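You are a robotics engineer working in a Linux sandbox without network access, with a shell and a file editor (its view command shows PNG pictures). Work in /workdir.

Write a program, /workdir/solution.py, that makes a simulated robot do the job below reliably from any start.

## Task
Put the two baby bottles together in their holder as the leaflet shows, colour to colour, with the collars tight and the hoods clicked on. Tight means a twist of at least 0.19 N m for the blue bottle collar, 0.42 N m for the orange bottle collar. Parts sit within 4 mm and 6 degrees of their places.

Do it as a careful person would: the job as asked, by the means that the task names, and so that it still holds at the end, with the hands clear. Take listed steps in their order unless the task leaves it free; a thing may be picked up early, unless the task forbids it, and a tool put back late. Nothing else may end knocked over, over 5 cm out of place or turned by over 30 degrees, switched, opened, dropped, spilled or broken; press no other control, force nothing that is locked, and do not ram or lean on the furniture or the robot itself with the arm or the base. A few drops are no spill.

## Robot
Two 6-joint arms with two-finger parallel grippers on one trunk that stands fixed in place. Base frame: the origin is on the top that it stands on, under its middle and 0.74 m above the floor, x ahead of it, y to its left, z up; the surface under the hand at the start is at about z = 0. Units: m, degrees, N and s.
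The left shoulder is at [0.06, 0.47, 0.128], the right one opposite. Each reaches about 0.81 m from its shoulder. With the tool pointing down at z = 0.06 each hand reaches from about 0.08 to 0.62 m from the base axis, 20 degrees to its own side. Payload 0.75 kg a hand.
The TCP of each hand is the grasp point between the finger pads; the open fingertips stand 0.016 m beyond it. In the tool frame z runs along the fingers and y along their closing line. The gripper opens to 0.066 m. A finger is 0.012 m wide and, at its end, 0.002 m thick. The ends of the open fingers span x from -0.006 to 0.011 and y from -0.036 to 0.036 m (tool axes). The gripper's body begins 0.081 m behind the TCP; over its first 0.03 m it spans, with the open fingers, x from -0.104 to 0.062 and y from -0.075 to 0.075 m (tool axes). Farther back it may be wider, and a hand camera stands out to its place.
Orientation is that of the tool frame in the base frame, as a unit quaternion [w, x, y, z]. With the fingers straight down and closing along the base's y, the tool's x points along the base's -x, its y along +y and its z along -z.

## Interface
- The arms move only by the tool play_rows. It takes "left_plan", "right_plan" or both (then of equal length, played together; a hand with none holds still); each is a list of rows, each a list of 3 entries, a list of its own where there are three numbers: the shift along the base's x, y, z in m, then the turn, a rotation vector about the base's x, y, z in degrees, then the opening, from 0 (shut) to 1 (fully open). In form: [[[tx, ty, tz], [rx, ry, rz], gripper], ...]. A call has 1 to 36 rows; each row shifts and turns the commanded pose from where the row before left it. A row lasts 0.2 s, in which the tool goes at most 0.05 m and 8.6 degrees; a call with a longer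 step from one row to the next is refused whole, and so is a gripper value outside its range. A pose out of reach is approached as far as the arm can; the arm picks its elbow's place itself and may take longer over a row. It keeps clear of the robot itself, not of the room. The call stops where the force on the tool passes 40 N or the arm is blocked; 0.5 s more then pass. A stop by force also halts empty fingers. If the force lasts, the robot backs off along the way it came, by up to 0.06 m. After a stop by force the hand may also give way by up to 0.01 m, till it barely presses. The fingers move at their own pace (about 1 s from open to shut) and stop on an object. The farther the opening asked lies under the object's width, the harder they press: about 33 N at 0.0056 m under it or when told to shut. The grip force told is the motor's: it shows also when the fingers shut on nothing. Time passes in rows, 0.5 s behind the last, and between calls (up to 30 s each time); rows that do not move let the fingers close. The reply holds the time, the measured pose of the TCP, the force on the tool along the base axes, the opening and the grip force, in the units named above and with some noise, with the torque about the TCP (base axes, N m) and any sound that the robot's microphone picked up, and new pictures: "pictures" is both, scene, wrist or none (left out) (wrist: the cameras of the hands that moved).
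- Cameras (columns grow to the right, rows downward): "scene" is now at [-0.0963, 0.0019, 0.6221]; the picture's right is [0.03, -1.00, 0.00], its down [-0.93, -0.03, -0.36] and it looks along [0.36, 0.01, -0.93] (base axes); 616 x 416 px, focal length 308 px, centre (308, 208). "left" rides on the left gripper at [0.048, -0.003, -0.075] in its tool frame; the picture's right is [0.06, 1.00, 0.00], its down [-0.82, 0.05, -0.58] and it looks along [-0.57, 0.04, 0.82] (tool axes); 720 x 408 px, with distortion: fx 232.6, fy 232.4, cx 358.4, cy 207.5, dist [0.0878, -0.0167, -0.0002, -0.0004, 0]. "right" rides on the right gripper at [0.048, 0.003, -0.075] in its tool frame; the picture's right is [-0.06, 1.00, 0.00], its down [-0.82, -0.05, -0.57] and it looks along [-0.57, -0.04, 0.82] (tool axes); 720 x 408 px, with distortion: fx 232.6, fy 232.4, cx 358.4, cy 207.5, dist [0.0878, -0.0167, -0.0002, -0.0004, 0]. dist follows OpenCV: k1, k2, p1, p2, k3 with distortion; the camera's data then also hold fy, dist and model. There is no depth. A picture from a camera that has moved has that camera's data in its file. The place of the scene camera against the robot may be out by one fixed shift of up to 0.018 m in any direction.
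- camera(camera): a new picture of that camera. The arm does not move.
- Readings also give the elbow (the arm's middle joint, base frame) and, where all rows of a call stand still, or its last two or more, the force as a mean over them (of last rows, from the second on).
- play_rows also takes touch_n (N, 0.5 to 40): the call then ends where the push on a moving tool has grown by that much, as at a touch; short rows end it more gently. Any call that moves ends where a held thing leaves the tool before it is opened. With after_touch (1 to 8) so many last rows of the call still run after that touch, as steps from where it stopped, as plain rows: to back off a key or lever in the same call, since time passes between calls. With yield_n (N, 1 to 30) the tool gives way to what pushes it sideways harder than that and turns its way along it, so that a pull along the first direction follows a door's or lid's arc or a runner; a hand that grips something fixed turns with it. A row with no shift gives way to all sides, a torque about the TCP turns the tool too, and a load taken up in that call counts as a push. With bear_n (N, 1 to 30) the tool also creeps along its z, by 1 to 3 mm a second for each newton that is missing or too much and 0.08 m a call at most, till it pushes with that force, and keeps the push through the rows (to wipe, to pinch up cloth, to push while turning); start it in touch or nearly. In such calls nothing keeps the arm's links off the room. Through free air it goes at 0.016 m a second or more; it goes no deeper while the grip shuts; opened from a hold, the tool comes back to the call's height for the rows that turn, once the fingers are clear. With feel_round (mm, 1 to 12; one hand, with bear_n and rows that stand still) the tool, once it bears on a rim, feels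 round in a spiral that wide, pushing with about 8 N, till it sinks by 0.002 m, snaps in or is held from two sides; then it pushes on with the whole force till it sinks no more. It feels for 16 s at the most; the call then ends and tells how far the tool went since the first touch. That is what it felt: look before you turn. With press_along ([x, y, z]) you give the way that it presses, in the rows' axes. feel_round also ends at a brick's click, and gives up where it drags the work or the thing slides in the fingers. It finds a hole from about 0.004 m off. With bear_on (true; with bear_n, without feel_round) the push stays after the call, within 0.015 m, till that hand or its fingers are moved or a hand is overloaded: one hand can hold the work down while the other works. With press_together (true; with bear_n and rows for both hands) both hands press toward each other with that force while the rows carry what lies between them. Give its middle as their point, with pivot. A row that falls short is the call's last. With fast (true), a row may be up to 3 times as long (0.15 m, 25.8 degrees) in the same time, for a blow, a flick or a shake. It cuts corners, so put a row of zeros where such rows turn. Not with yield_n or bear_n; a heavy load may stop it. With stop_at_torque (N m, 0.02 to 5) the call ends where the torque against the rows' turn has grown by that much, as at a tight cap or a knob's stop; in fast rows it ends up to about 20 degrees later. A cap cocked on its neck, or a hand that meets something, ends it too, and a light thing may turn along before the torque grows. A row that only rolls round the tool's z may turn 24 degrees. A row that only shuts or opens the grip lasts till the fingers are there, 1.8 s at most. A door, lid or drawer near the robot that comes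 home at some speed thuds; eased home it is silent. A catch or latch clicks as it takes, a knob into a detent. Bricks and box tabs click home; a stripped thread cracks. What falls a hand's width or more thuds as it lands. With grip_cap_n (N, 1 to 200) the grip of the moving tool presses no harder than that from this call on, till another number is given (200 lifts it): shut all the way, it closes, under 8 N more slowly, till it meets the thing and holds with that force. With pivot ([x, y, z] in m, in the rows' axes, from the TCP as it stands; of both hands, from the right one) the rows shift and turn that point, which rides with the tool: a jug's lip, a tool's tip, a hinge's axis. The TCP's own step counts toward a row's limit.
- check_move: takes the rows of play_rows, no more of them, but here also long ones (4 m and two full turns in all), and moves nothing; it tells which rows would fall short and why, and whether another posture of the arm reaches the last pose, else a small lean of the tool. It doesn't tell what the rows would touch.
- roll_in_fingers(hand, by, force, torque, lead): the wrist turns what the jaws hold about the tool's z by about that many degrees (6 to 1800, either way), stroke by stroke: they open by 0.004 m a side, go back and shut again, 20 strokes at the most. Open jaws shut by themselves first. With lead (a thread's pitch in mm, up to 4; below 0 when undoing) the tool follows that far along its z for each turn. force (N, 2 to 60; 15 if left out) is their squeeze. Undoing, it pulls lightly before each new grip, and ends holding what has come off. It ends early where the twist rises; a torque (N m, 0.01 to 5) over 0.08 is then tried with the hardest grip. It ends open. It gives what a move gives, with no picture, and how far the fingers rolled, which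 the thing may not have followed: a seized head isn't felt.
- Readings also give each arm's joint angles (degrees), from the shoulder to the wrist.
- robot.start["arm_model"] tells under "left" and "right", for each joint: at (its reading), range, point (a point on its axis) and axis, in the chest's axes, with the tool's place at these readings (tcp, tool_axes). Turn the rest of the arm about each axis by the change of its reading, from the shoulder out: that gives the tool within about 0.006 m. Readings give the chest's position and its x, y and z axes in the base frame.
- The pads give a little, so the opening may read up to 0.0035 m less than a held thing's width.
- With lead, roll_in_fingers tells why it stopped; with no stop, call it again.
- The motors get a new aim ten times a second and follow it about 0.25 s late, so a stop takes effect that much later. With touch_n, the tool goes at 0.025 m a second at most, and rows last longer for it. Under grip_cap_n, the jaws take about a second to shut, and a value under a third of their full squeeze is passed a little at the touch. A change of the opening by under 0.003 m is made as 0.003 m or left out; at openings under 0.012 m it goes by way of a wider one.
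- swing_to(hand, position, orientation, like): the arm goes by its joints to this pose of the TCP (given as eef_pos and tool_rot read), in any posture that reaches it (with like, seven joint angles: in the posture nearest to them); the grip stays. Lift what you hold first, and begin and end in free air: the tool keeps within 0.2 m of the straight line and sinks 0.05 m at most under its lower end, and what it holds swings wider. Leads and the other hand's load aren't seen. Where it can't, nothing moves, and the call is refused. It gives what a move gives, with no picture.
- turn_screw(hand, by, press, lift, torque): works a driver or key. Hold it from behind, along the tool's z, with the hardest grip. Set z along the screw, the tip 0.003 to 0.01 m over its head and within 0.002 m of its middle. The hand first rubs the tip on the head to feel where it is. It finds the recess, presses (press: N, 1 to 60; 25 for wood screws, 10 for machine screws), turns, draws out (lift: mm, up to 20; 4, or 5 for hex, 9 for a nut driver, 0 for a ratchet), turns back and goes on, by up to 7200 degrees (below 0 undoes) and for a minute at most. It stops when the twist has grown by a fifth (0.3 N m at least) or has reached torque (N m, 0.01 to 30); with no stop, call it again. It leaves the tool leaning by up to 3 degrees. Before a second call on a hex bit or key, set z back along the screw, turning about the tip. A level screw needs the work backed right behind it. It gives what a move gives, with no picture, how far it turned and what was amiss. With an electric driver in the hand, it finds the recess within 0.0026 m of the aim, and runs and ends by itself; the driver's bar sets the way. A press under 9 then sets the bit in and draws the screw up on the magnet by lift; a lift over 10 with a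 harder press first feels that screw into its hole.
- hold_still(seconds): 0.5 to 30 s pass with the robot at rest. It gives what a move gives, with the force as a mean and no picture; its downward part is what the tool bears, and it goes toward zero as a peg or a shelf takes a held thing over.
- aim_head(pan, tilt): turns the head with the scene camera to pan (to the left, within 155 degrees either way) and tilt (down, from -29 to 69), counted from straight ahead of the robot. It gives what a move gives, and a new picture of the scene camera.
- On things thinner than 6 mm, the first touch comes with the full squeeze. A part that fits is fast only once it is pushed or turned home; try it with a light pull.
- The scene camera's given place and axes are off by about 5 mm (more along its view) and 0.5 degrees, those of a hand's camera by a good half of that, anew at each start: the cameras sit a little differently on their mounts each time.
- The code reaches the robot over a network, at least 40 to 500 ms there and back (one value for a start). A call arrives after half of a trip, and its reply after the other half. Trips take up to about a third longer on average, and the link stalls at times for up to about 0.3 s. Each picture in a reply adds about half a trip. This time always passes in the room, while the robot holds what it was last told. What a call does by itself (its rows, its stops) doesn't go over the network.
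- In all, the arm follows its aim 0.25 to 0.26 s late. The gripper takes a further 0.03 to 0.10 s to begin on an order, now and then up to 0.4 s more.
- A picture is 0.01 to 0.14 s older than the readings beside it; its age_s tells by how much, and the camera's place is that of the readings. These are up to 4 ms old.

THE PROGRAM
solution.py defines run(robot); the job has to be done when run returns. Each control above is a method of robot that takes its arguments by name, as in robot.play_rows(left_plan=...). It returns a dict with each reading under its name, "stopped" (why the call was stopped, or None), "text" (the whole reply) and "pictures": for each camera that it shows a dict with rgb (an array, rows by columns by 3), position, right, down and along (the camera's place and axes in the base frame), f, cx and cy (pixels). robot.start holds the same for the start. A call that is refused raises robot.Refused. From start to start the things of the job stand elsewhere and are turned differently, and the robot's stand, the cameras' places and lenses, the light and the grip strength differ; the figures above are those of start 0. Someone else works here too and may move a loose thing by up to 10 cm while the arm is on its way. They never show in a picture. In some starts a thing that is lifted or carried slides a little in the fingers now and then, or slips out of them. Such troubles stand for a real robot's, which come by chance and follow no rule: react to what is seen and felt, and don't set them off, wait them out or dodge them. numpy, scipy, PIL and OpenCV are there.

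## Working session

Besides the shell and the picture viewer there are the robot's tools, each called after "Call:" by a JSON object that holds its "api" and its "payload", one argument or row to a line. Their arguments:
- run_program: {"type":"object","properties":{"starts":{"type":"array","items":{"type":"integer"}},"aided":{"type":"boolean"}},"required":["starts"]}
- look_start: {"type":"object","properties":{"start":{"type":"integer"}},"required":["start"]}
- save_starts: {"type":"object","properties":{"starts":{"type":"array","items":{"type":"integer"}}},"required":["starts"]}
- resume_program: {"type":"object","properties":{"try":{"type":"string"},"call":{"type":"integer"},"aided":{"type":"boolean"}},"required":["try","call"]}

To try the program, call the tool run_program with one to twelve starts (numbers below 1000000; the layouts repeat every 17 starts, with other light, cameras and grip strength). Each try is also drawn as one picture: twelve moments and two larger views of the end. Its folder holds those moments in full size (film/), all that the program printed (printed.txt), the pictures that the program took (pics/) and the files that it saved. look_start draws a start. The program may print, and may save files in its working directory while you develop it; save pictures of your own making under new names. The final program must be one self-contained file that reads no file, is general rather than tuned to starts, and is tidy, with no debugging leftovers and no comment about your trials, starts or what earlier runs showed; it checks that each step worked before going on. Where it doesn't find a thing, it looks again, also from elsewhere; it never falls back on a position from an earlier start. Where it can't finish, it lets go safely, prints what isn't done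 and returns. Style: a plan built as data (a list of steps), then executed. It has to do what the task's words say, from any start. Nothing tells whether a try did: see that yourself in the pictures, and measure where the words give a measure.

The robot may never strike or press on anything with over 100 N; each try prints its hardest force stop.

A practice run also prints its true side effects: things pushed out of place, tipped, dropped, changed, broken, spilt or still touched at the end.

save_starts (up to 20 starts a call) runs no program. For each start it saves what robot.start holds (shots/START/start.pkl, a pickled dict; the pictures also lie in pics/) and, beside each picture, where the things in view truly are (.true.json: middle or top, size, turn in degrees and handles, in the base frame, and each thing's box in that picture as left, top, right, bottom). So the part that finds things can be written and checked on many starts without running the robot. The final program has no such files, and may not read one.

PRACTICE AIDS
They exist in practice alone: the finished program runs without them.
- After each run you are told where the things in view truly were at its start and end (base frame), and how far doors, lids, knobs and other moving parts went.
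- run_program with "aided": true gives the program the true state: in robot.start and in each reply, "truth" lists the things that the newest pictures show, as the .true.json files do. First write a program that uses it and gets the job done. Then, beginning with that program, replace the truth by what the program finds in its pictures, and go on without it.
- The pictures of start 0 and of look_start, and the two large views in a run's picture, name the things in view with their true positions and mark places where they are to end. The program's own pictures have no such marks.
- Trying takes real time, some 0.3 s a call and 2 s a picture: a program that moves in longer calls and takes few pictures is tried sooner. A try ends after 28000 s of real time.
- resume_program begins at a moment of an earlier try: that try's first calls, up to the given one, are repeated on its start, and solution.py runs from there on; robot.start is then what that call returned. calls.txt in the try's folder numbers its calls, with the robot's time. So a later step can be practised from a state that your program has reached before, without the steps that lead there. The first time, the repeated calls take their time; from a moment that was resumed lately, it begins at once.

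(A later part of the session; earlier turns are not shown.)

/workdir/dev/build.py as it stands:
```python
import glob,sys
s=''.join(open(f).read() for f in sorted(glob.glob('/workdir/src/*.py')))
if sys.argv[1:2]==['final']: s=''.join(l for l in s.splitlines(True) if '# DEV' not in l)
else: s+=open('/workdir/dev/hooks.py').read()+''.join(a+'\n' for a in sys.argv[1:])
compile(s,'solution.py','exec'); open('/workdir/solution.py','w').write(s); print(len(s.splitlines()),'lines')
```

```bash
cd /workdir && cat src/d_vision.py; cat dev/exam.py
```

```text
# ---------------------------------------------------------------- vision

def sample(image, pixels):
    pixels = pixels.astype(np.float32)
    return cv2.remap(image, pixels[..., 0], pixels[..., 1], cv2.INTER_LINEAR)


class Picture:
    """A white-balanced picture with its lens, and how much each pixel is like each paint."""

    def __init__(self, data, camera, blinds):
        self.camera, self.blinds = camera, blinds
        self.focal = np.array([data['f'], data.get('fy', data['f'])])
        self.centre = np.array([data['cx'], data['cy']]) - 0.5
        self.distortion = np.array(data.get('dist', np.zeros(5)), float)
        rgb = np.asarray(data['rgb'], np.float32)
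        self.size = np.array(rgb.shape[1::-1])
        some = rgb[::4, ::4].reshape(-1, 3)
        grey = some[(some.mean(1) > 70) & (np.ptp(some, axis=1) < 0.25 * some.max(1))]
        grey = grey if len(grey) else np.full((1, 3), 128, np.float32)
        rgb = rgb / np.median(grey / grey.mean(1, keepdims=True), 0)
        self.channels = cv2.cvtColor(rgb, cv2.COLOR_RGB2YCrCb) * np.float32([1, 2, 2])
        hue, sat, value = cv2.split(cv2.cvtColor(cv2.GaussianBlur(rgb, (0, 0), 0.7), cv2.COLOR_RGB2HSV))
        table = float(np.percentile(grey.mean(1), 35))
        tinted = ramp(sat * value, 6, 14)
        warm = ramp(abs(hue - 32), 27, 20) * tinted
        yellow, pale = ramp(hue - 28 * sat, 17, 22), 0.35 * ramp(sat, 0.12, 0.26)
        self.like = {
            DARK: ramp(value, 0.8 * table, 0.65 * table),
            WHITE: ramp(value, 1.12 * table, 1.3 * table) * ramp(sat, 0.25, 0.17),
            GREEN: ramp(abs(hue - 122), 45, 30) * ramp(sat, 0.08, 0.18) * tinted,
            TEAL: ramp(abs(hue - 178), 22, 14) * ramp(sat, 0.3, 0.5) * tinted,
            BLUE: ramp(abs(hue - 216), 26, 18) * np.maximum(ramp(sat, 0.17, 0.36), pale) * tinted,
            ORANGE: warm * np.maximum((1 - yellow) * ramp(sat, 0.3, 0.55), pale),
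            AMBER: warm * yellow * ramp(sat, 0.17, 0.32),
        }

    def project(self, points):
        flat = points[..., :2] / np.maximum(points[..., 2:], 1e-4)
        r2 = np.minimum((flat ** 2).sum(-1, keepdims=True), 4.5)
        k1, k2, p1, p2 = self.distortion[:4]
        bent = flat * (1 + k1 * r2 + k2 * r2 ** 2 + 2 * flat @ [[p2], [p1]]) + r2 * [p2, p1]
        return bent * self.focal + self.centre

    def rays(self, pixels):
        flat = ((np.asarray(pixels, float) - self.centre) / self.focal).reshape(-1, 1, 2)
        flat = cv2.undistortPoints(flat, np.eye(3), self.distortion).reshape(-1, 2)
        return unit(np.c_[flat, np.ones(len(flat))])

    def contains(self, pixels, margin=0):
        return ((pixels >= margin) & (pixels <= self.size - 1 - margin)).all(-1)

    def patches(self, colour):
        """Some pixels of each patch of that colour."""
        count, labels, stats, _ = cv2.connectedComponentsWithStats((self.like[colour] > 0.5).astype(np.uint8))
        return [np.argwhere(labels == i)[::stats[i, 4] // 100 + 1, ::-1] for i in range(1, count) if stats[i, 4] >= 25]

    def find_edges(self, pixels, normals, paints, reach):
        """How far out along each normal the paint ends; nan where no edge shows."""
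        steps = np.arange(-reach - 3, reach + 3.1, 0.5)
        lines = pixels[:, None] + normals[:, None] * steps[:, None]
        values = sample(self.channels, lines)
        at, rows = np.arange(6, len(steps) - 6), np.arange(len(pixels))
        contrast = unit(values[:, at - 5] - values[:, at + 5])
        contrast[np.isin(paints, (WHITE, CLEAR))], contrast[paints == DARK] = X, -X
        strength = ((values[:, at - 2] - values[:, at + 2]) * contrast).sum(2)
        for paint in set(paints) & set(self.like):
            like = sample(self.like[paint], lines[paints == paint])
            beyond = like[:, at + 6] if paint > WHITE else 0
            strength[paints == paint] *= ramp(np.maximum(like[:, at - 3], like[:, at - 5]) - beyond, 0.1, 0.5)
        best = (strength * np.exp(-0.5 * (steps[at] / reach) ** 2)).argmax(1)
        across = values[rows[:, None], at[best, None] + np.arange(-4, 5)]
        fall = np.maximum(-np.diff((across * contrast[rows, best, None]).sum(2)), 0) ** 2
        offset = steps[at[best]] + fall @ np.arange(-1.75, 2, 0.5) / (fall.sum(1) + 1e-6)
        return np.where((strength[rows, best] > 9) & (best > 0) & (best < len(at) - 1), offset, np.nan)


class Sight:
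    """A body as a camera would see it at the present estimate."""

    def __init__(self, body, to_camera):
        self.shape = shape = body.shape
        self.pose = to_camera @ body.pose()
        self.middle = apply(self.pose, shape.middle)
        corners, normals = apply(self.pose, shape.points)[shape.faces], shape.normals @ self.pose[:3, :3].T
        levels = (normals * corners[:, 0]).sum(1)
        self.front = levels < -1e-9
        self.facing = -levels / norm(corners.mean(1), axis=1)
        corners, self.normals, self.levels = corners[self.front], normals[self.front], levels[self.front]
        self.walls = np.cross(np.roll(corners, -1, 1), corners).transpose(1, 2, 0).astype(np.float32)

    def cast(self, rays):
        """Distance and paint of the first face that each ray meets."""
        depth, paint = np.full(len(rays), np.inf), np.full(len(rays), NOTHING)
        near = np.flatnonzero(norm(np.cross(rays, self.middle), axis=1) < self.shape.radius)
        ray, face = np.nonzero((rays[near].astype(np.float32) @ self.walls >= 0).all(0))
        distance = self.levels[face] / np.minimum((rays[near[ray]] * self.normals[face]).sum(1), -1e-12)
        order = np.argsort(-distance)
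        depth[near[ray[order]]] = distance[order]
        paint[near[ray[order]]] = self.shape.paints[self.front][face[order]]
        return depth, paint


class View:
    """What a picture should show, and its comparison with what it does show."""

    def __init__(self, picture, bodies):
        self.picture, self.eye, self.to_camera = picture, picture.camera.place(), inv(picture.camera.pose())
        self.sights = {body: Sight(body, self.to_camera) for body in bodies}

    def scale(self, place):
        """Pixels to the metre at a place."""
        return self.picture.focal[0] / norm(place - self.eye)

    def agrees(self, patch, place, width):
        """Whether a patch may be that of a thing so wide at a place."""
        off = norm(self.picture.project(apply(self.to_camera, place)) - patch.mean(0))
        return off / 0.4 < width * self.scale(place) < np.ptp(patch, axis=0).max() / 0.6

    def strays(self, colour, hiding=()):
        """The patches of a colour that lie mostly where neither that nor a hiding paint should show."""
        return [patch for patch in self.picture.patches(colour)
                if np.isin(self.cast_others(None, self.picture.rays(patch))[1], (colour, *hiding)).mean() < 0.5]

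    def cast_others(self, body, rays):
        depth, paint = np.full(len(rays), np.inf), np.full(len(rays), NOTHING)
        for other, sight in self.sights.items():
            if other is not body:
                distance, met = sight.cast(rays)
                depth, paint = np.minimum(depth, distance), np.where(distance < depth, met, paint)
        centres, radii = apply(self.to_camera, self.picture.blinds[:, :3]), self.picture.blinds[:, 3]
        along = rays @ centres.T
        met = (along > 0) & ((centres ** 2).sum(1) - along ** 2 < radii ** 2)
        distance = np.where(met, along, np.inf).min(1, initial=np.inf)
        return np.minimum(depth, distance), np.where(distance < depth, PLAIN, paint)

    def match(self, body, doubt):
        """Slides the body's coloured patch over the picture, within a covariance in pixels.

        Gives the best overlap, its shift, the patch's middle on the body and the share
        of the patch that is in view, or None where that is too little.
        """
        picture, colour, sight = self.picture, body.shape.colour, Sight(body, self.to_camera)
        points = apply(sight.pose, body.shape.coloured)
        pixels = picture.project(points[unit(points)[:, 2] > 0.4])
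        if not picture.contains(pixels).any():
            return None
        low, high = np.maximum(pixels.min(0), 0), np.minimum(pixels.max(0), picture.size)
        step = max(1.0, np.sqrt(np.prod(high - low)) / 60)

        def grid(border):
            counts = np.ceil((high - low) / step).astype(int)
            return low + step * np.stack(np.meshgrid(*[np.arange(-border, n + border + 1) for n in counts]), -1)

        window = grid(5)
        rays = picture.rays(window)
        (depth, paint), (other_depth, other_paint) = sight.cast(rays), self.cast_others(body, rays)
        inside = picture.contains(window).ravel()
        own = (paint == colour) & (depth < other_depth) & inside
        around = ~np.isin(paint, (colour, SHADE)) & (other_paint != colour) & inside
        seen = own.sum() / max((paint == colour).sum(), 1) * picture.contains(pixels).sum() / len(points)
        area = own.sum() * step ** 2
        if area < 20 or seen < 0.1:
            return None
        seen *= ramp(area, 0, 0.2 * np.prod(high - low))  # a sliver tells little
        border = int(min(3.5 * np.sqrt(np.diag(doubt).max()), 70) / step) + 1
        like = sample(picture.like[colour], grid(5 + border))
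        hit, stray = [cv2.matchTemplate(like, mask.reshape(window.shape[:2]).astype(np.float32), cv2.TM_CCORR)
                      for mask in (own, around)]
        overlap = (hit / (own.sum() + stray)).ravel()
        shifts = step * np.stack(np.meshgrid(*[np.arange(-border, border + 1)] * 2), -1).reshape(-1, 2)
        best = np.argmax(overlap - 0.01 * (shifts @ inv(doubt) * shifts).sum(1))
        return overlap[best], shifts[best], apply(inv(sight.pose), (rays[own] * depth[own, None]).mean(0)), seen

    def outline(self, body):
        """Points on the body where a paint should visibly end, their outward normals and paints."""
        picture, sight, shape = self.picture, self.sights[body], body.shape
        paints, beyond = shape.paints[:, None], shape.paints[shape.across]
        ends = ~sight.front[shape.across] | (beyond < paints) & (beyond > SHADE) & (paints > WHITE)
        ends &= (beyond != CLEAR) | (paints == CLEAR) | (sight.facing[:, None] > 0.4)
        face, side = np.nonzero(ends & sight.front[:, None] & (paints > PLAIN))
        first, second = shape.faces[face, side], shape.faces[face, (side + 1) % 4]
        start, end = shape.points[first], shape.points[second]
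        span = norm(unit(apply(sight.pose, end)) - unit(apply(sight.pose, start)), axis=1) * picture.focal[0]
        marks = np.arange(1, span.sum(), 2.5)
        edge = np.searchsorted(np.cumsum(span), marks)
        share = (1 - (np.cumsum(span)[edge] - marks) / span[edge])[:, None]
        points, paints = start[edge] + share * (end - start)[edge], shape.paints[face[edge]]
        seen = apply(sight.pose, points)
        pixels = picture.project(seen)
        along = unit(picture.project(apply(sight.pose, points + 0.01 * (end - start)[edge])) - pixels)
        normals = along[:, ::-1] * [-1, 1]
        keep = np.flatnonzero(picture.contains(pixels, 6) & (unit(seen)[:, 2] > 0.5))
        for offset in (0.4, 3, -1):
            if len(keep):
                rays = picture.rays(pixels[keep] + offset * normals[keep])
                (depth, paint), (other_depth, other_paint) = sight.cast(rays), self.cast_others(body, rays)
                same = np.where(depth < other_depth, paint, other_paint) == paints[keep]
                if offset > 0:
                    slack = np.where(paint == PLAIN, 12 * MM, 4 * MM)
                    keep = keep[~same & (np.minimum(depth + slack, other_depth + MM) > norm(seen[keep], axis=1))]
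                else:
                    keep = keep[same & (depth < other_depth)]
        self.last = first[edge[keep]], second[edge[keep]], share[keep]  # DEV
        return points[keep], normals[keep], paints[keep]


def pixel_rates(picture, body, points):
    """Where points on a body show, and how their pixels move with a twist of the body."""
    camera, places = picture.camera.pose(), apply(body.pose(), points)
    seen = apply(inv(camera), places)
    pixels = picture.project(seen)
    rates = np.stack([picture.project(seen + 1e-6 * axis) - pixels for axis in camera[:3, :3]], -1) / 1e-6
    return pixels, np.concatenate([rates, np.cross(places[..., None, :], rates)], -1)


def fit_patches(belief, picture, bodies):
    """Rough fit by coloured patches; moves the mean only. Gives each visible body's overlap and share in view."""
    cov, overlaps, seen, view = belief.cov, {}, {}, View(picture, bodies)
    coloured = [body for body in bodies if body.shape.colour > WHITE]
    for body in sorted(coloured, key=lambda b: norm(view.sights[b].middle) / b.shape.radius):
        twists = body.twists() - picture.camera.twists()
        rates = pixel_rates(picture, body, body.shape.coloured.mean(0))[1] @ twists
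        match = view.match(body, rates @ cov @ rates.T + 4 * np.eye(2))
        if match:
            overlaps[body], shift, middle, seen[body] = match
            if overlaps[body] > 0.4:
                rates = pixel_rates(picture, body, middle)[1] @ twists
                gain = cov @ rates.T @ inv(rates @ cov @ rates.T + (1.5 + 0.1 * norm(shift)) ** 2 * np.eye(2))
                belief.mean = belief.mean + gain @ shift
                cov, view = cov - gain @ rates @ cov, View(picture, bodies)
    return overlaps, seen


def edge_terms(picture, body, outline, reach):
    """Normal equations for a twist of the body from its edges, and which of them fit."""
    points, normals, paints = outline
    pixels, rates = pixel_rates(picture, body, points)
    offsets = picture.find_edges(pixels, normals, paints, reach)
    found, offsets = np.isfinite(offsets), np.nan_to_num(offsets)
    distance = norm(apply(body.pose(), points) - picture.camera.place(), axis=1)
    sigma = np.hypot(0.45, 0.15 * MM * picture.focal[0] / distance)
    weights = found / (1 + (offsets / (sigma * reach / 2)) ** 2) ** 2 / sigma ** 2
    weights *= np.where(paints == CLEAR, 0.3, 1) * min(0.5, 25 / len(points))
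    rows = np.c_[np.einsum('ni,nij->nj', normals, rates), offsets, sigma]
    sums = rows.T @ (rows * weights[:, None])
    sums -= np.outer(sums[7], sums[7]) / (sums[7, 7] + 2)  # all edges may lie a little in or out
    return sums[:6, :6], sums[:6, 6], found & (abs(offsets) < 2.5 * sigma)


def support(picture, bodies, body):
    """How well a picture bears out the estimate of a body, by its edges and its patch (0 to 1)."""
    view = View(picture, bodies)
    outline, match = view.outline(body), view.match(body, 0.1 * np.eye(2))
    if len(outline[0]) < 8 or not match:
        return 0.0
    return edge_terms(picture, body, outline, 2)[2].mean() * match[0]


def observe(belief, picture, bodies, also=()):
    """Updates the belief by a picture. Gives, for each body in view, how well it fits (0 to 1)."""
    prior = belief.mean.copy()
    overlaps, seen = fit_patches(belief, picture, bodies)
    fits = dict.fromkeys(overlaps, 0.0)
    used = [body for body in overlaps if overlaps[body] > 0.1] + list(also)
    for reaches in [(24, 16, 10)] * bool(also) + [(7, 5), (4, 3), (3, 2, 2)]:
        view = View(picture, bodies)
        outlines = {body: view.outline(body) for body in used}
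        for body in used:
            if (outlines[body][2] > CLEAR).sum() < 8:
                del outlines[body]
                fits.pop(body, None)
        for reach in reaches:
            information, pull = np.zeros_like(belief.cov), np.zeros_like(prior)
            for body, outline in outlines.items():
                matrix, vector, fitting = edge_terms(picture, body, outline, reach)
                fits[body] = fitting[outline[2] > CLEAR].mean()
                if reach > 2 or fits[body] > 0.35:
                    twists = body.twists() - picture.camera.twists()
                    information += twists.T @ matrix @ twists
                    pull += twists.T @ vector
            cov = np.linalg.solve(np.eye(len(prior)) + belief.cov @ information, belief.cov)
            belief.mean = prior + cov @ (pull + information @ (belief.mean - prior))
    belief.cov = (cov + cov.T) / 2
    picture.overlaps = overlaps  # DEV
    return {body: fit for body, fit in fits.items() if fit > 0.6 or seen.get(body, 1) > 0.5}


# replays every examine of a loose part: python3 dev/exam.py GLOB...
exec(open('dev/ld.py').read())
import re,time
_log=lambda *a:None
for d in [d for g in sys.argv[1:] for d in sorted(glob.glob(f'runs/{g}*'))]:
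    for l in open(d+'/log.txt'):
        m=re.match(r'(\d+) examined (.*?) ([\d.]+) ',l)
        if not m: continue
        try: job,arm=load(d[5:],int(m[1]))
        except Exception as e: continue
        thing=job.things[m[2]]
        if thing.parent or thing.name not in PARTS or not job.robot.reply['truth']: continue
        t0=time.time(); pic=job.room.snap(arm); thing.doubtful=True; job.room.find_lie(pic,thing); fit=job.room.look(arm,picture=pic).get(thing,0); t=_true(job.robot.reply['truth'],thing)
        print(d[5:],m[1],m[2],'was',m[3],'now',round(fit,2),'tilt',round(tilt(thing.pose())/DEG),t and (t[0]['tilt'],t[1].round(0).tolist()),round(time.time()-t0),'s',flush=True)
```

```bash
cd /workdir && cat src/e_arm.py src/c_belief.py; diff tmp/src_038/f_room.py src/f_room.py | grep '^<' | head -120
```

```text
# ---------------------------------------------------------------- arms

LOWEST = np.radians([-172, -100, 15, -120, -102, -172])
HIGHEST = np.radians([172, 68, 170, 120, 123, 172])
STIFFNESS = np.array([43, 265, 227, 10, 37, 10.0])
SAG = np.radians([0, 0.15, 0.15, 0, 0, 0])
SLACK = np.radians([0.15, 0.12, 0.12, 0.25, 0.25, 0.25])
UPPER_ARM, FOREARM, HAND = np.array([0.05955, 0, 0.3]), 0.3, 0.1997
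WIDEST = 0.066


def pointing(yaw, pitch=0.0):
    """Tool axes with the fingers leaning from straight down toward a heading."""
    return turn(yaw * Z) @ turn(-pitch * Y) @ np.diag([-1.0, 1, -1])


def motion(start, end):
    """The shift and the turn vector from one pose to another."""
    return end[:3, 3] - start[:3, 3], turn_vector(end[:3, :3] @ start[:3, :3].T)


def steps_between(start, end, length, angle):
    shift, spin = motion(start, end)
    return max(norm(shift) / length, norm(spin) / angle)


def camera_pose(data):
    left, _, right = np.linalg.svd(np.array([data['right'], data['down'], data['along']], float).T)
    return frame(data['position'], left @ right)


def beads(start, end, radius, count):
    """Spheres (x, y, z, radius) along a line."""
    return np.c_[np.linspace(start, end, count), np.full(count, radius)]


def hand_spheres(opening):
    half = opening / 2 / MM
    finger = [(3, 1, 9, 7), (3, 5, -5, 11), (1, 11, -24, 17), (0, 18, -48, 23), (0, 22, -75, 25)]
    rest = [(0, -48, -97, 30), (0, 0, -97, 30), (0, 48, -97, 30), (51, 0, -86, 14), (-82, 0, -112, 32),
            (-48, 0, -122, 30), (0, 0, -140, 42), (0, 0, -175, 40)]
    return np.array([(x, side * (half + y), z, r) for side in (1, -1) for x, y, z, r in finger] + rest) * MM


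class Arm:
    """One arm with its hand and camera. Joint angles are true ones unless called read or aim."""

    def __init__(self, robot, belief, hand):
        self.robot, self.belief, self.hand = robot, belief, hand
        self.side = 1 if hand == 'left' else -1
        self.shoulder = np.array([0.06, 0.47 * self.side, 0.128])
        self.offset = belief.add(np.radians([1.2, 0.8, 0.8, 2.5, 2.5, 2.5]))
        self.flex = belief.add(np.radians([0, 0.1, 0.1, 0, 0.5, 0]))
        self.slack = belief.add(SLACK)
        self.camera, self.grasp = Body(belief, hand), Body(belief, 'grasp')
        self.fingers = [Body(belief, 'finger', finger_shape(side)) for side in (1, -1)]
        self.read, self.held, self.width, self.heard = None, None, WIDEST, ''
        self.grip, self.drift, self.blocked = 1.0, np.zeros((2, 6)), False
        self.bound_for, self.shunned = frame(), []
        self.note(robot.start)
        self.aim, self.aim_sure = self.read - SAG * self.weight(self.read), False
        mount = inv(self.forward(self.read)[0]) @ camera_pose(robot.start['pictures'][hand])
        self.camera.attach(self, mount, spread(2.5, 2, 2.5, 0.25, 0.25, 0.25))

    def forward(self, joints):
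        """The tool's pose, and a point on and the direction of each joint's axis."""
        sign = -self.side
        waist = turn(sign * joints[0] * Z)
        elbow = self.shoulder + waist @ turn(joints[1] * Y) @ UPPER_ARM
        forearm = waist @ turn((joints[1] + joints[2] - np.pi / 2) * Y) @ turn(sign * joints[3] * X)
        wrist = elbow + FOREARM * forearm[:, 0]
        tool = forearm @ turn((joints[4] + np.pi / 2) * Y) @ turn(sign * joints[5] * Z)
        points = np.array([self.shoulder, self.shoulder, elbow, wrist, wrist, wrist])
        axes = np.array([sign * Z, waist[:, 1], waist[:, 1], sign * forearm[:, 0], forearm[:, 1], sign * tool[:, 2]])
        return frame(wrist + HAND * tool[:, 2], tool), points, axes

    def inverse(self, pose, stretch=0.595, way=0):
        """Joint angles for a tool pose, with the wrist bent that way or else the easier way; None if out of reach."""
        sign, wrist = -self.side, apply(pose, -HAND * Z) - self.shoulder
        if not 0.1 < norm(wrist) < stretch:
            return None
        upper, crook = norm(UPPER_ARM), np.arctan2(UPPER_ARM[0], UPPER_ARM[2])
        bend = np.arccos((wrist @ wrist - upper ** 2 - FOREARM ** 2) / (2 * upper * FOREARM))
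        lean = np.arctan2(norm(wrist[:2]), wrist[2]) - np.arctan2(np.sin(bend), upper / FOREARM + np.cos(bend))
        rest = (turn(heading(wrist) * Z) @ turn((lean + bend - np.pi / 2) * Y)).T @ pose[:3, :3]
        way = way or (-1 if rest[2, 2] > 0 else 1)
        joints = np.array([sign * heading(wrist), lean - crook, bend + crook,
                           sign * np.arctan2(way * rest[1, 2], -way * rest[2, 2]),
                           way * np.arccos(np.clip(rest[0, 2], -1, 1)),
                           sign * np.arctan2(way * rest[0, 1], -way * rest[0, 0])])
        return joints if (joints > LOWEST).all() and (joints < HIGHEST).all() else None

    def reach(self, pose, any_posture=False):
        joints = self.inverse(pose, way=0 if any_posture else np.sign(self.read[4]))
        if joints is None:
            raise Trouble(f'the {self.hand} hand cannot reach there')
        return joints

    def weight(self, joints):
        """The torque of the arm's own weight on each joint."""
        tool, points, axes = self.forward(joints)
        shoulder, elbow, wrist = points[1:4]
        masses = [(1, 0.8, 0.3 * shoulder + 0.7 * elbow), (2, 0.73, 0.37 * elbow + 0.63 * wrist),
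                  (5, 0.72, apply(tool, [-0.017, 0, -0.1]))]
        return sum((np.arange(6) <= last) * np.cross(axes, centre - points)[:, 2] * -9.81 * mass
                   for last, mass, centre in masses)

    def errors(self, joints):
        mean = self.belief.mean
        return mean[self.offset] + mean[self.slack] + mean[self.flex] * self.weight(joints)

    def joints(self):
        mean = self.belief.mean
        return self.read + mean[self.offset] + mean[self.slack] + mean[self.flex] * self.load

    def pose(self):
        return self.forward(self.joints())[0]

    def twists(self):
        _, points, axes = self.forward(self.joints())
        twists = np.zeros((6, len(self.belief.mean)))
        twists[:, self.offset] = twists[:, self.slack] = np.c_[np.cross(points, axes), axes].T
        twists[:, self.flex] = twists[:, self.offset] * self.load
        return twists

    def spheres(self, joints):
        tool, points, _ = self.forward(joints)
        hand = hand_spheres(WIDEST)
        return np.r_[np.c_[apply(tool, hand[:, :3]), hand[:, 3]], beads(points[3], points[2], 0.042, 8),
                     beads(points[2], (points[1] + points[2]) / 2, 0.045, 4)]

    def note(self, reply):
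        """Takes over the readings; the tool's pose refines the rounded joint angles."""
        read = np.radians(np.delete(reply[self.hand + '_joint angles'], 2))
        tool, points, axes = self.forward(read)
        rotation = Rotation.from_quat(np.roll(reply[self.hand + '_tool_rot'], -1)).as_matrix()
        rates = np.r_[9 * np.cross(axes, tool[:3, 3] - points).T, axes.T, np.eye(6)]
        shift = reply[self.hand + '_eef_pos'] - tool[:3, 3]
        misses = np.r_[9 * shift, turn_vector(rotation @ tool[:3, :3].T), np.zeros(6)]
        read += np.linalg.lstsq(rates, misses, rcond=None)[0]
        if self.read is not None:
            keep = np.exp(-np.sqrt(abs(read - self.read) / (20 * DEG)))
            self.belief.fade(self.slack, keep, SLACK * np.sqrt(1 - keep ** 2))
        self.read, self.load = read, self.weight(read)
        self.opening = reply[self.hand + '_opening']
        self.twist, self.push = reply[self.hand + '_ft_torque'][2], reply[self.hand + '_force'][2]
        self.heard += ''.join(line for line in reply.get('text', '').splitlines() if line.startswith('heard'))
        for finger, side in zip(self.fingers, (1, -1)):
            finger.attach(self, frame(side * self.opening / 2 * Y), spread(0.2, 0.1, 0.2, 0.1, 0.1, 0.1))

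    def swing(self, aim):
        """Goes by the joints, which also tells the robot the aim outright."""
        pose = self.forward(aim)[0]
        reply = self.robot.swing_to(hand=self.hand, position=pose[:3, 3].tolist(),
                                    orientation=np.roll(Rotation.from_matrix(pose[:3, :3]).as_quat(), 1).tolist(),
                                    like=np.insert(np.degrees(aim), 2, 0).tolist())
        self.aim, self.aim_sure = aim, True
        self.check(reply)

    def check(self, reply):
        self.note(reply)
        short = any('out of reach' in key for key in reply)
        if reply['stopped'] or short:
            self.aim, self.aim_sure = self.read - short * SAG * self.load, False
            raise Trouble(reply['stopped'] or f'the {self.hand} hand fell short')

    def rows(self, aims):
        poses = [self.forward(aim)[0] for aim in [self.aim, *aims]]
        return {self.hand + '_plan': [[shift.tolist(), np.degrees(spin).round(7).tolist(), self.grip]
                                      for shift, spin in map(motion, poses, poses[1:])]}

    def send(self, aims, rest=1, **options):
        """Plays rows through the aims, then rows at rest."""
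        if not self.aim_sure:
            with suppress(self.robot.Refused):
                self.swing(self.aim)
        stops = [self.aim]
        for aim in aims:
            count = int(steps_between(self.forward(stops[-1])[0], self.forward(aim)[0], 0.045, 8.2 * DEG)) + 1
            stops.extend(np.linspace(stops[-1], aim, count + 1)[1:])
        stops += stops[-1:] * rest
        for first in range(1, len(stops), 36):
            batch = stops[first:first + 36]
            reply = self.robot.play_rows(**self.rows(batch), **options)
            self.aim = batch[-1]
            self.check(reply)

    def clears_body(self, pose):
        """Asks the robot whether a tool pose, with some room round it, is clear of its own body."""
        shifts = [(0, 0, 40), (0, 0, -3), (4, 0, -3), (0, 4, -3), (-4, 0, -3), (0, -4, -3)]
        targets = [self.inverse(shifted(pose, np.array(shift) * MM)) for shift in shifts]
        if any(joints is None for joints in targets):
            return False
        aims = [self.aim_for(joints - self.errors(joints), np.zeros(6)) for joints in targets]
        way = list(np.linspace(self.aim, aims[0], 5)[1:-1])
        return 'body' not in self.robot.check_move(**self.rows(way + aims))['text']

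    def aim_for(self, read, way):
        """The aim that brings soft, rubbing joints to these readings, each coming from one side."""
        load = self.weight(read)
        friction = np.radians([0.1, 0.15 + 0.085 * abs(load[1]), 0.25, 0.14, 0.2, 0.1])
        return read - SAG * load + way * friction - self.drift[0] * (1 + way) / 2 - self.drift[1] * (1 - way) / 2

    def follow(self, path, free=True):
        """Goes through close joint positions. In free air it eases off at the end and learns from the miss."""
        read, way, aims = self.read, np.zeros(6), []
        for joints in path:
            wanted = joints - self.errors(joints)
            moves = abs(wanted - read) > 0.04 * DEG
            read, way = np.where(moves, wanted, read), np.where(moves, np.sign(wanted - read), way)
            aims.append(self.aim_for(read, way))
        self.send(aims + aims[-1:] * 2 + [self.aim_for(read, 0.3 * way)] * free)
        self.blocked = self.push > 10 and (self.forward(self.read)[0] - self.forward(read)[0])[2, 3] > 2 * MM
        if free and not self.blocked:
            self.drift += 0.3 * np.clip(self.read - read, -0.4 * DEG, 0.4 * DEG) * [way > 0, way < 0]

    def travel(self, corners):
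        """Goes along straight lines in joint space; where there is room, it swings past a straight wrist."""
        path = []
        for start, end in zip(corners, corners[1:]):
            poses = [self.forward(joints)[0] for joints in np.linspace(start, end, 7)]
            count = int(6 * max(steps_between(a, b, 22 * MM, 5 * DEG) for a, b in zip(poses, poses[1:]))) + 3
            path += [start + share * (end - start) for share in (1 - np.cos(np.linspace(0, np.pi, count))) / 2]
        for straight, stretch in itertools.groupby(path, lambda joints: abs(joints[4]) < 12 * DEG):
            stretch = list(stretch)
            path = path[len(stretch):]
            if straight and path:
                with suppress(self.robot.Refused):
                    self.swing(self.aim_for(path[0] - self.errors(path[0]), np.zeros(6)))
                    continue
            self.follow(stretch)

    def glide(self, goal, step=8 * MM, free=True):
        """Moves the tool in a straight line."""
        start = self.pose()
        shift, spin = motion(start, goal)
        count = int(steps_between(start, goal, step, 4 * DEG)) + 1
        self.follow([self.reach(frame(start[:3, 3] + share * shift, turn(share * spin) @ start[:3, :3]))
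                     for share in np.arange(1, count + 1) / count], free)

    def settle(self, goal, within, point=(0, 0, 0)):
        """Brings a point of the tool to its place; the wrist makes up the last small miss."""
        for attempt in range(7):
            joints = self.joints()
            tool, points, axes = self.forward(joints)
            miss = apply(goal, point) - apply(tool, point)
            askew = norm(motion(tool, goal)[1]) > 1.2 * DEG
            if askew or abs(miss[2]) > max(within, 1.2 * MM) or norm(miss[:2]) > within + 2 * MM:
                self.glide(goal)
            elif norm(miss[:2]) > within:
                rates = np.cross(axes, apply(tool, point) - points)[3:5].T
                joints[3:5] += np.linalg.lstsq(rates * [[1], [1], [0.3]], miss * [1, 1, 0.3], rcond=None)[0]
                self.follow([joints])
            else:
                return
            if attempt and self.blocked:
                return

    def bear(self, poses, force):
        """Goes through tool poses while pushing down with about that force."""
        aims = []
        for pose, push in zip(poses, np.broadcast_to(force, len(poses))):
            joints = self.reach(pose)
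            _, points, axes = self.forward(joints)
            give = np.cross(axes, pose[:3, 3] - points)[:, 2] * -push / STIFFNESS
            aims.append(self.aim_for(joints - self.errors(joints), np.zeros(6)) + give)
        self.send(aims, rest=2)

    def relax(self):
        """Slowly stops pushing. Gives how far the hand has risen with that."""
        height = self.pose()[2, 3]
        self.send(np.linspace(self.aim, self.aim_for(self.read, np.zeros(6)), 7)[1:], rest=2)
        return self.pose()[2, 3] - height

    def set_opening(self, opening, force=200):
        self.grip = opening / WIDEST
        self.send([], rest=3, grip_cap_n=force)

    def slipped(self):
        return self.held and self.opening < min(self.width / 3, 5 * MM)

    def open(self):
        """Opens the fingers, but not far for a thin thing."""
        opening = min(WIDEST, 4 * self.width)
        if self.grip != opening / WIDEST or self.opening < opening - 3 * MM:
            self.set_opening(opening)


# ---------------------------------------------------------------- estimated poses

class Belief:
    """Mean and covariance of everything that is estimated."""

    def __init__(self):
        self.mean, self.cov = np.zeros(0), np.zeros((0, 0))

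    def add(self, sigma):
        self.mean = np.r_[self.mean, np.zeros(len(sigma))]
        self.cov = block_diag(self.cov, np.diag(np.square(sigma)))
        return slice(len(self.mean) - len(sigma), len(self.mean))

    def fade(self, at, keep, sigma):
        """Keeps that share of an estimate and adds independent uncertainty."""
        keep = np.broadcast_to(keep, len(sigma))
        self.mean[at] *= keep
        self.cov[at] *= keep[:, None]
        self.cov[:, at] *= keep
        self.cov[at, at] += np.diag(np.square(sigma))


class Body:
    """A rigid thing with an uncertain pose on its parent; no parent means the table."""

    def __init__(self, belief, name, shape=None):
        self.belief, self.name, self.shape = belief, name, shape
        self.at = belief.add(np.zeros(6))
        self.parent, self.base = None, frame()
        self.known = self.doubtful = False

    def attach(self, parent, local, sigma):
        self.parent, self.base, self.known = parent, local, True
        self.belief.fade(self.at, 0, sigma)

    def loosen(self, sigma):
        """Allows that the body has moved by about that much, unless it is very uncertain already."""
        self.belief.fade(self.at, 1, sigma * (np.diag(self.belief.cov)[self.at] < spread(12, 12, 12, 8, 8, 8) ** 2))

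    def local(self):
        error = self.belief.mean[self.at]
        return frame(self.base[:3, 3] + error[:3], turn(error[3:]) @ self.base[:3, :3])

    def pose(self):
        return self.parent.pose() @ self.local() if self.parent else self.local()

    def place(self):
        return self.pose()[:3, 3]

    def twists(self):
        """How the body moves (velocity at the origin, spin) with each estimated number."""
        if self.parent:
            outer, twists = self.parent.pose(), self.parent.twists()
        else:
            outer, twists = frame(), np.zeros((6, len(self.belief.mean)))
        axes, origin = outer[:3, :3], apply(outer, self.local()[:3, 3])
        twists[:, self.at] = np.block([[axes, np.cross(origin, axes.T).T], [np.zeros((3, 3)), axes]])
        return twists


< PROPPED = spread(8, 8, 3, 10, 10, 10)
<         self.refuted, self.random = [], np.random.default_rng(0)
<         if not arm:
<             camera.base = camera_pose(data)
<         return Picture(data, camera, np.concatenate(blinds))
<             for thing, pose in found.items():
<                 thing.attach(None, pose, STANDING)
<     def try_at(self, view, shape, pixel, rotation):
<         """Lays a shape on the table where a pixel shows it. Gives its overlap there, and that pose."""
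<         picture, overlap = view.picture, 0
<         camera, pose = picture.camera.pose(), resting(shape, (0, 0), rotation)
<             ray = camera[:3, :3] @ picture.rays(pixel)[0]
<             distance = (camera[2, 3] - anchor[2]) / max(-ray[2], 1e-3)
<             self.probe.base = shifted(pose, camera[:3, 3] + distance * ray - anchor)
<             if distance < 0.05 or not on_table(self.probe.place()):
<                 match = view.match(self.probe, (reach * shape.radius * picture.focal[0] / distance) ** 2 * np.eye(2))
<                 if not match or match[0] < 0.2:
<                 overlap, pixel = match[0], pixel + match[1]
<         """Where things may lie, by the coloured patches that nothing else explains, as (overlap, pose, thing)."""
<         absent = [part for thing in things for part in self.stack(thing)]
<         view, offers = View(picture, [body for body in self.shown(picture) if body not in absent]), []
<             colour = thing.shape.colour
<             for patch in picture.patches(colour):
<                 if np.isin(view.cast_others(None, picture.rays(patch))[1], (colour, PLAIN, CLEAR)).mean() < 0.5:
<                     offers += [(*self.try_at(view, thing.shape, patch.mean(0), rotation), thing)
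<                                for rotation in resting_turns(thing)]
<         """Looks for things at places that are free. Gives their poses."""
<         for _, pose, thing in self.candidates(picture, things):
<                 taken = [MAST[:1, :3]] + self.clouds(absent + [self.things['holder']] * thing.doubtful)
<                 taken += [apply(found[other], other.shape.cloud) for other in found]
<                 taken += [[place] for shape, place in self.refuted if shape is thing.shape]
<                     found[thing] = pose
<         """Finds how a thing lies near where it is thought to be: flat on the table, or propped on another."""
<         shape = thing.shape
<         poses, marks = [thing.pose()], shape.middle + [[0, 0, 0], [0, 0, 0.03]]
<         middle = apply(poses[0], shape.middle)
<         for _, pose, _ in self.candidates(picture, [thing]):
<             alike = [other for other in poses[1:] if abs(tilt(other) - tilt(pose)) < DEG]
<             new = all(norm(apply(pose, marks) - apply(other, marks)) > 0.012 for other in alike)
<             if new and len(alike) < 4 and norm(apply(pose, shape.middle) - middle) < 0.12:
<                 poses.append(pose)
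<         guesses = [(pose, STANDING, 0) for pose in poses]
<         if norm(np.concatenate([FIXED] + self.clouds([thing])) - middle, axis=1).min() < shape.radius + 0.01:
<             poses += [resting(shape, middle[:2], turn(20 * DEG * turn(yaw * Z) @ X) @ pose[:3, :3])
<                       for pose in poses[1:] if abs(pose[2, 2]) > 0.99 for yaw in np.radians(range(0, 360, 45))]
<             guesses += [(pose, PROPPED, 0.12) for pose in poses]
<         thing.attach(None, poses[0], np.zeros(6))
<         self.likeliest(picture, thing, thing, guesses)
```

```bash
cd /workdir && export OMP_NUM_THREADS=1 OPENBLAS_NUM_THREADS=1 && cat dev/ld.py && grep -n "def guess_log" -A8 dev/hooks.py && python3 dev/build.py && (python3 dev/exam.py 037_start18 037_start20 038_start24 > tmp/x1.txt 2>&1 & python3 dev/exam.py 038_start2[5-8] > tmp/x2.txt 2>&1; wait; cat tmp/x1.txt tmp/x2.txt)
```

```text
# load program offline with hooks
import glob,sys,os,pickle,re
for f in sorted(glob.glob('/workdir/src/*.py'))+['/workdir/dev/hooks.py']: exec(compile(open(f).read(),f,'exec'))
OFFLINE=True; print=_print; _log=lambda *a: print(*map(_fmt,a))
exec(open('/workdir/dev/vt.py').read().split("shapes_par.py').read())")[1])
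class Fake:
    class Refused(Exception): pass
    def __init__(s): s.start=pickle.load(open('/workdir/shots/0/start.pkl','rb'))
    def camera(s,camera): return s.reply
    def check_move(s,**k): return {'text':''}
def rundir(r): return glob.glob(f'/workdir/runs/{r}*' if '_' not in r else f'/workdir/runs/{r}')[0]
def load(r,c):
    S=pickle.load(open(f'{rundir(r)}/st/{c}.pkl','rb')); rb=Fake(); job=Job(rb); _restore(job.room,S['state']); arm=None
    for n in range(int(re.sub(r'\D','',str(c))),0,-1):
        if os.path.exists(f'{rundir(r)}/st/{n}.pkl'):
            H=pickle.load(open(f'{rundir(r)}/st/{n}.pkl','rb'))
            if H['cam']=='scene':
                _restore(job.room,H['state']); rb.reply={'pictures':{'scene':dict(H['data'],rgb=cv2.imdecode(H['data']['rgb'],1))}}; job.room.snap(); _restore(job.room,S['state']); break
    if 'cam' in S:
        d=dict(S['data']); d['rgb']=cv2.imdecode(d['rgb'],1); rb.reply={'pictures':{S['cam']:d},'truth':S['truth']}; arm={'left':job.arms[0],'right':job.arms[1]}.get(S['cam'])
    return job,arm
57:def guess_log(self, pic, b, guess, score):
58-    t = _true(self.reply.get('truth') or [], b)
59-    _log('    guess', b.name, round(guess[1][0] / MM, 1), f'{score:.2f}', f't{tilt(b.pose()) / DEG:.1f}', *([f'/{t[0]["tilt"]}', np.round(t[1], 1).tolist()] if t else []))
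60-Room.guess_log = guess_log
61-_note = Arm.note
62-def note(self, reply):
63-    self.reply = reply; _note(self, reply)
64-    _LOG.append((_N['calls'], self.hand, getattr(self, 'aim', None), self.read, self.pose(), {k: v for k, v in reply.items() if k not in ('pictures', 'text', 'arm_model')}))
65-    extra = [x for x in reply.get('text', '').split('\n') if x and not x.startswith(('left_', 'right_', 'time_s', 'chest', 'head', 'left joints', 'right joints', 'pictures', 'stops so'))]
2092 lines
037_start18 150 blue teat was 0.7544 now 1.0 tilt 144 (33, [5.0, -12.0, -19.0]) 10 s
037_start18 164 blue teat was 0.6102 now 1.0 tilt 147 (33, [-1.0, -14.0, -19.0]) 10 s
037_start18 181 blue teat was 0.7833 now 1.0 tilt 147 (33, [5.0, -11.0, -19.0]) 11 s
037_start18 208 blue teat was 0.9836 now 0.98 tilt 132 (28, [3.0, -16.0, -21.0]) 6 s
037_start18 230 blue teat was 0.75 now 1.0 tilt 17 (15, [2.0, 0.0, -1.0]) 11 s
037_start18 249 blue teat was 0.7869 now 0.81 tilt 111 (15, [0.0, -10.0, -11.0]) 11 s
037_start20 116 orange bottle was 0.5179 now 0.65 tilt 0 (12, [8.0, 1.0, -10.0]) 96 s
037_start20 130 handle ring was 0 now 0.49 tilt 60 (60, [2.0, -1.0, -1.0]) 37 s
037_start20 144 orange bottle was 0 now 0 tilt 90 (12, [13.0, -46.0, -40.0]) 97 s
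037_start20 149 handle ring was 0 now 0 tilt 69 (51, [86.0, 72.0, -62.0]) 13 s
037_start20 163 orange bottle was 0.55 now 0 tilt 90 (14, [-23.0, 63.0, -41.0]) 52 s
037_start20 177 orange bottle was 0 now 0 tilt 90 (57, [-24.0, 22.0, -35.0]) 45 s
037_start20 191 orange bottle was 1 now 0.98 tilt 90 (90, [1.0, -0.0, -0.0]) 8 s
037_start20 196 handle ring was 0.9072 now 0.91 tilt 69 (69, [1.0, 1.0, 0.0]) 33 s
037_start20 418 blue collar was 0.5 now 0.86 tilt 165 (166, [2.0, 1.0, 2.0]) 8 s
037_start20 492 blue collar was 0.4712 now 0.84 tilt 165 (166, [2.0, 1.0, 2.0]) 7 s
037_start20 566 blue collar was 0.4804 now 0.86 tilt 166 (166, [1.0, 2.0, 2.0]) 8 s
037_start20 640 blue collar was 0.4608 now 0.88 tilt 165 (166, [1.0, 1.0, 1.0]) 8 s
037_start20 714 blue collar was 0.4327 now 0.87 tilt 166 (166, [1.0, 1.0, 2.0]) 8 s
037_start20 788 blue collar was 0.4808 now 0.86 tilt 166 (166, [1.0, 2.0, 2.0]) 8 s
037_start20 862 blue collar was 0.5048 now 0.89 tilt 165 (166, [1.0, 1.0, 1.0]) 8 s
038_start24 142 blue teat was 1 now 1.0 tilt 0 (0, [8.0, 0.0, -0.0]) 4 s
038_start24 343 blue collar was 0.9896 now 0.99 tilt 0 (0, [7.0, 1.0, -1.0]) 3 s
038_start24 458 blue collar was 1 now 1.0 tilt 0 (0, [6.0, 2.0, -1.0]) 4 s
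038_start24 556 blue collar was 1 now 1.0 tilt 0 (0, [7.0, 3.0, -1.0]) 3 s
038_start24 651 blue collar was 0.9898 now 0.99 tilt 0 (0, [7.0, 3.0, -1.0]) 3 s
038_start24 768 blue collar was 1 now 1.0 tilt 0 (0, [6.0, 2.0, -1.0]) 3 s
038_start24 902 blue collar was 1 now 1.0 tilt 0 (0, [7.0, 3.0, -1.0]) 3 s
038_start25 47 blue bottle was 0.9677 now 1.0 tilt 90 (90, [-15.0, 36.0, -0.0]) 3 s
038_start25 571 blue hood was 0.9101 now 0.91 tilt 180 (180, [3.0, -0.0, 0.0]) 6 s
038_start25 603 blue hood was 0.9655 now 0.97 tilt 90 (90, [5.0, -3.0, -0.0]) 2 s
038_start25 633 blue hood was 0.8415 now 0.81 tilt 0 (0, [5.0, -3.0, 0.0]) 4 s
038_start26 219 orange teat was 0.09231 now 0.07 tilt 111 (0, [-382.0, 71.0, -124.0]) 8 s
038_start26 293 orange teat was 0.0625 now 0.06 tilt 111 (0, [-384.0, 72.0, -124.0]) 13 s
038_start26 338 orange teat was 0 now 0.0 tilt 111 (24, [71.0, 11.0, -121.0]) 4 s
038_start26 372 orange teat was 0.06557 now 0.07 tilt 111 (0, [-383.0, 72.0, -124.0]) 9 s
038_start26 417 orange teat was 0 now 0.0 tilt 111 (24, [72.0, 13.0, -121.0]) 9 s
038_start26 451 orange teat was 0.03279 now 0.05 tilt 111 (0, [-383.0, 72.0, -124.0]) 8 s
038_start26 496 orange teat was 0 now 0.62 tilt 123 (24, [-6.0, 9.0, -16.0]) 12 s
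038_start26 530 orange teat was 0 now 0 tilt 111 (0, [-384.0, 72.0, -124.0]) 10 s
038_start26 604 orange teat was 0.3889 now 0.38 tilt 111 (0, [-399.0, 150.0, -124.0]) 5 s
038_start26 678 orange teat was 0.07937 now 0.08 tilt 111 (0, [-384.0, 72.0, -124.0]) 10 s
038_start26 723 orange teat was 0 now 0 tilt 115 (24, [3.0, 20.0, -15.0]) 11 s
038_start27 169 blue teat was 1 now 1.0 tilt 0 (0, [0.0, -2.0, -0.0]) 5 s
038_start27 295 blue collar was 0 now 0 tilt 90 (90, [1.0, -3.0, -2.0]) 10 s
038_start27 333 blue bottle was 0.4878 now 0.49 tilt 90 (90, [-41.0, -17.0, -0.0]) 10 s
038_start27 338 blue collar was 0 now 0 tilt 90 (90, [1.0, -2.0, -2.0]) 17 s
038_start27 365 blue bottle was 0.9667 now 0.97 tilt 90 (90, [0.0, -2.0, -0.0]) 8 s
038_start27 407 blue bottle was 0.9846 now 0.98 tilt 90 (90, [-0.0, -2.0, -0.0]) 16 s
038_start27 412 blue teat was 0 now 0 tilt 111 (91, [77.0, -14.0, -13.0]) 5 s
038_start27 444 blue bottle was 1 now 1.0 tilt 90 (90, [0.0, -2.0, -0.0]) 20 s
038_start27 449 blue collar was 0 now 0.83 tilt 90 (90, [0.0, -2.0, 0.0]) 8 s
038_start27 514 blue collar was 0 now 0.0 tilt 90 (0, [343.0, -647.0, -101.0]) 11 s
038_start27 577 blue teat was 0 now 0.0 tilt 0 (0, [23.0, 129.0, -117.0]) 7 s
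038_start27 858 blue teat was 0 now 0.0 tilt 111 (0, [13.0, 138.0, -124.0]) 2 s
038_start28 90 blue bottle was 1 now 0.43 tilt 0 (12, [5.0, -2.0, -9.0]) 8 s
038_start28 96 orange bottle was 0 now 0.92 tilt 25 (30, [5.0, 5.0, 0.0]) 9 s
038_start28 111 blue bottle was 1 now 1.0 tilt 13 (12, [5.0, -1.0, 1.0]) 10 s
038_start28 125 blue bottle was 1 now 1.0 tilt 13 (12, [5.0, -1.0, 1.0]) 9 s
038_start28 139 blue bottle was 0.963 now 0.96 tilt 13 (12, [5.0, -1.0, 1.0]) 9 s
038_start28 179 orange bottle was 1 now 1.0 tilt 90 (90, [7.0, 39.0, -0.0]) 8 s
038_start28 216 orange bottle was 0.5455 now 0.9 tilt 180 (180, [6.0, -1.0, -0.0]) 2 s
038_start28 248 orange bottle was 0.4222 now 0.97 tilt 180 (180, [5.0, -1.0, -0.0]) 3 s
038_start28 313 orange bottle was 0.4783 now 0.97 tilt 180 (180, [6.0, -2.0, -0.0]) 3 s
038_start28 349 orange bottle was 0.4348 now 0.93 tilt 180 (180, [6.0, -2.0, -0.0]) 3 s
038_start28 392 orange bottle was 0.4783 now 0.97 tilt 180 (180, [6.0, -2.0, -0.0]) 3 s
038_start28 428 orange bottle was 0.4043 now 1.0 tilt 180 (180, [6.0, -2.0, -1.0]) 3 s
038_start28 471 orange bottle was 0.4444 now 0.97 tilt 180 (180, [6.0, -2.0, -0.0]) 3 s
038_start28 485 orange bottle was 0.4348 now 0.97 tilt 180 (180, [6.0, -2.0, -0.0]) 4 s
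038_start28 550 orange bottle was 0.4318 now 0.97 tilt 180 (180, [6.0, -2.0, -0.0]) 3 s
038_start28 564 orange bottle was 0.5 now 0.93 tilt 180 (180, [6.0, -2.0, -0.0]) 3 s
```

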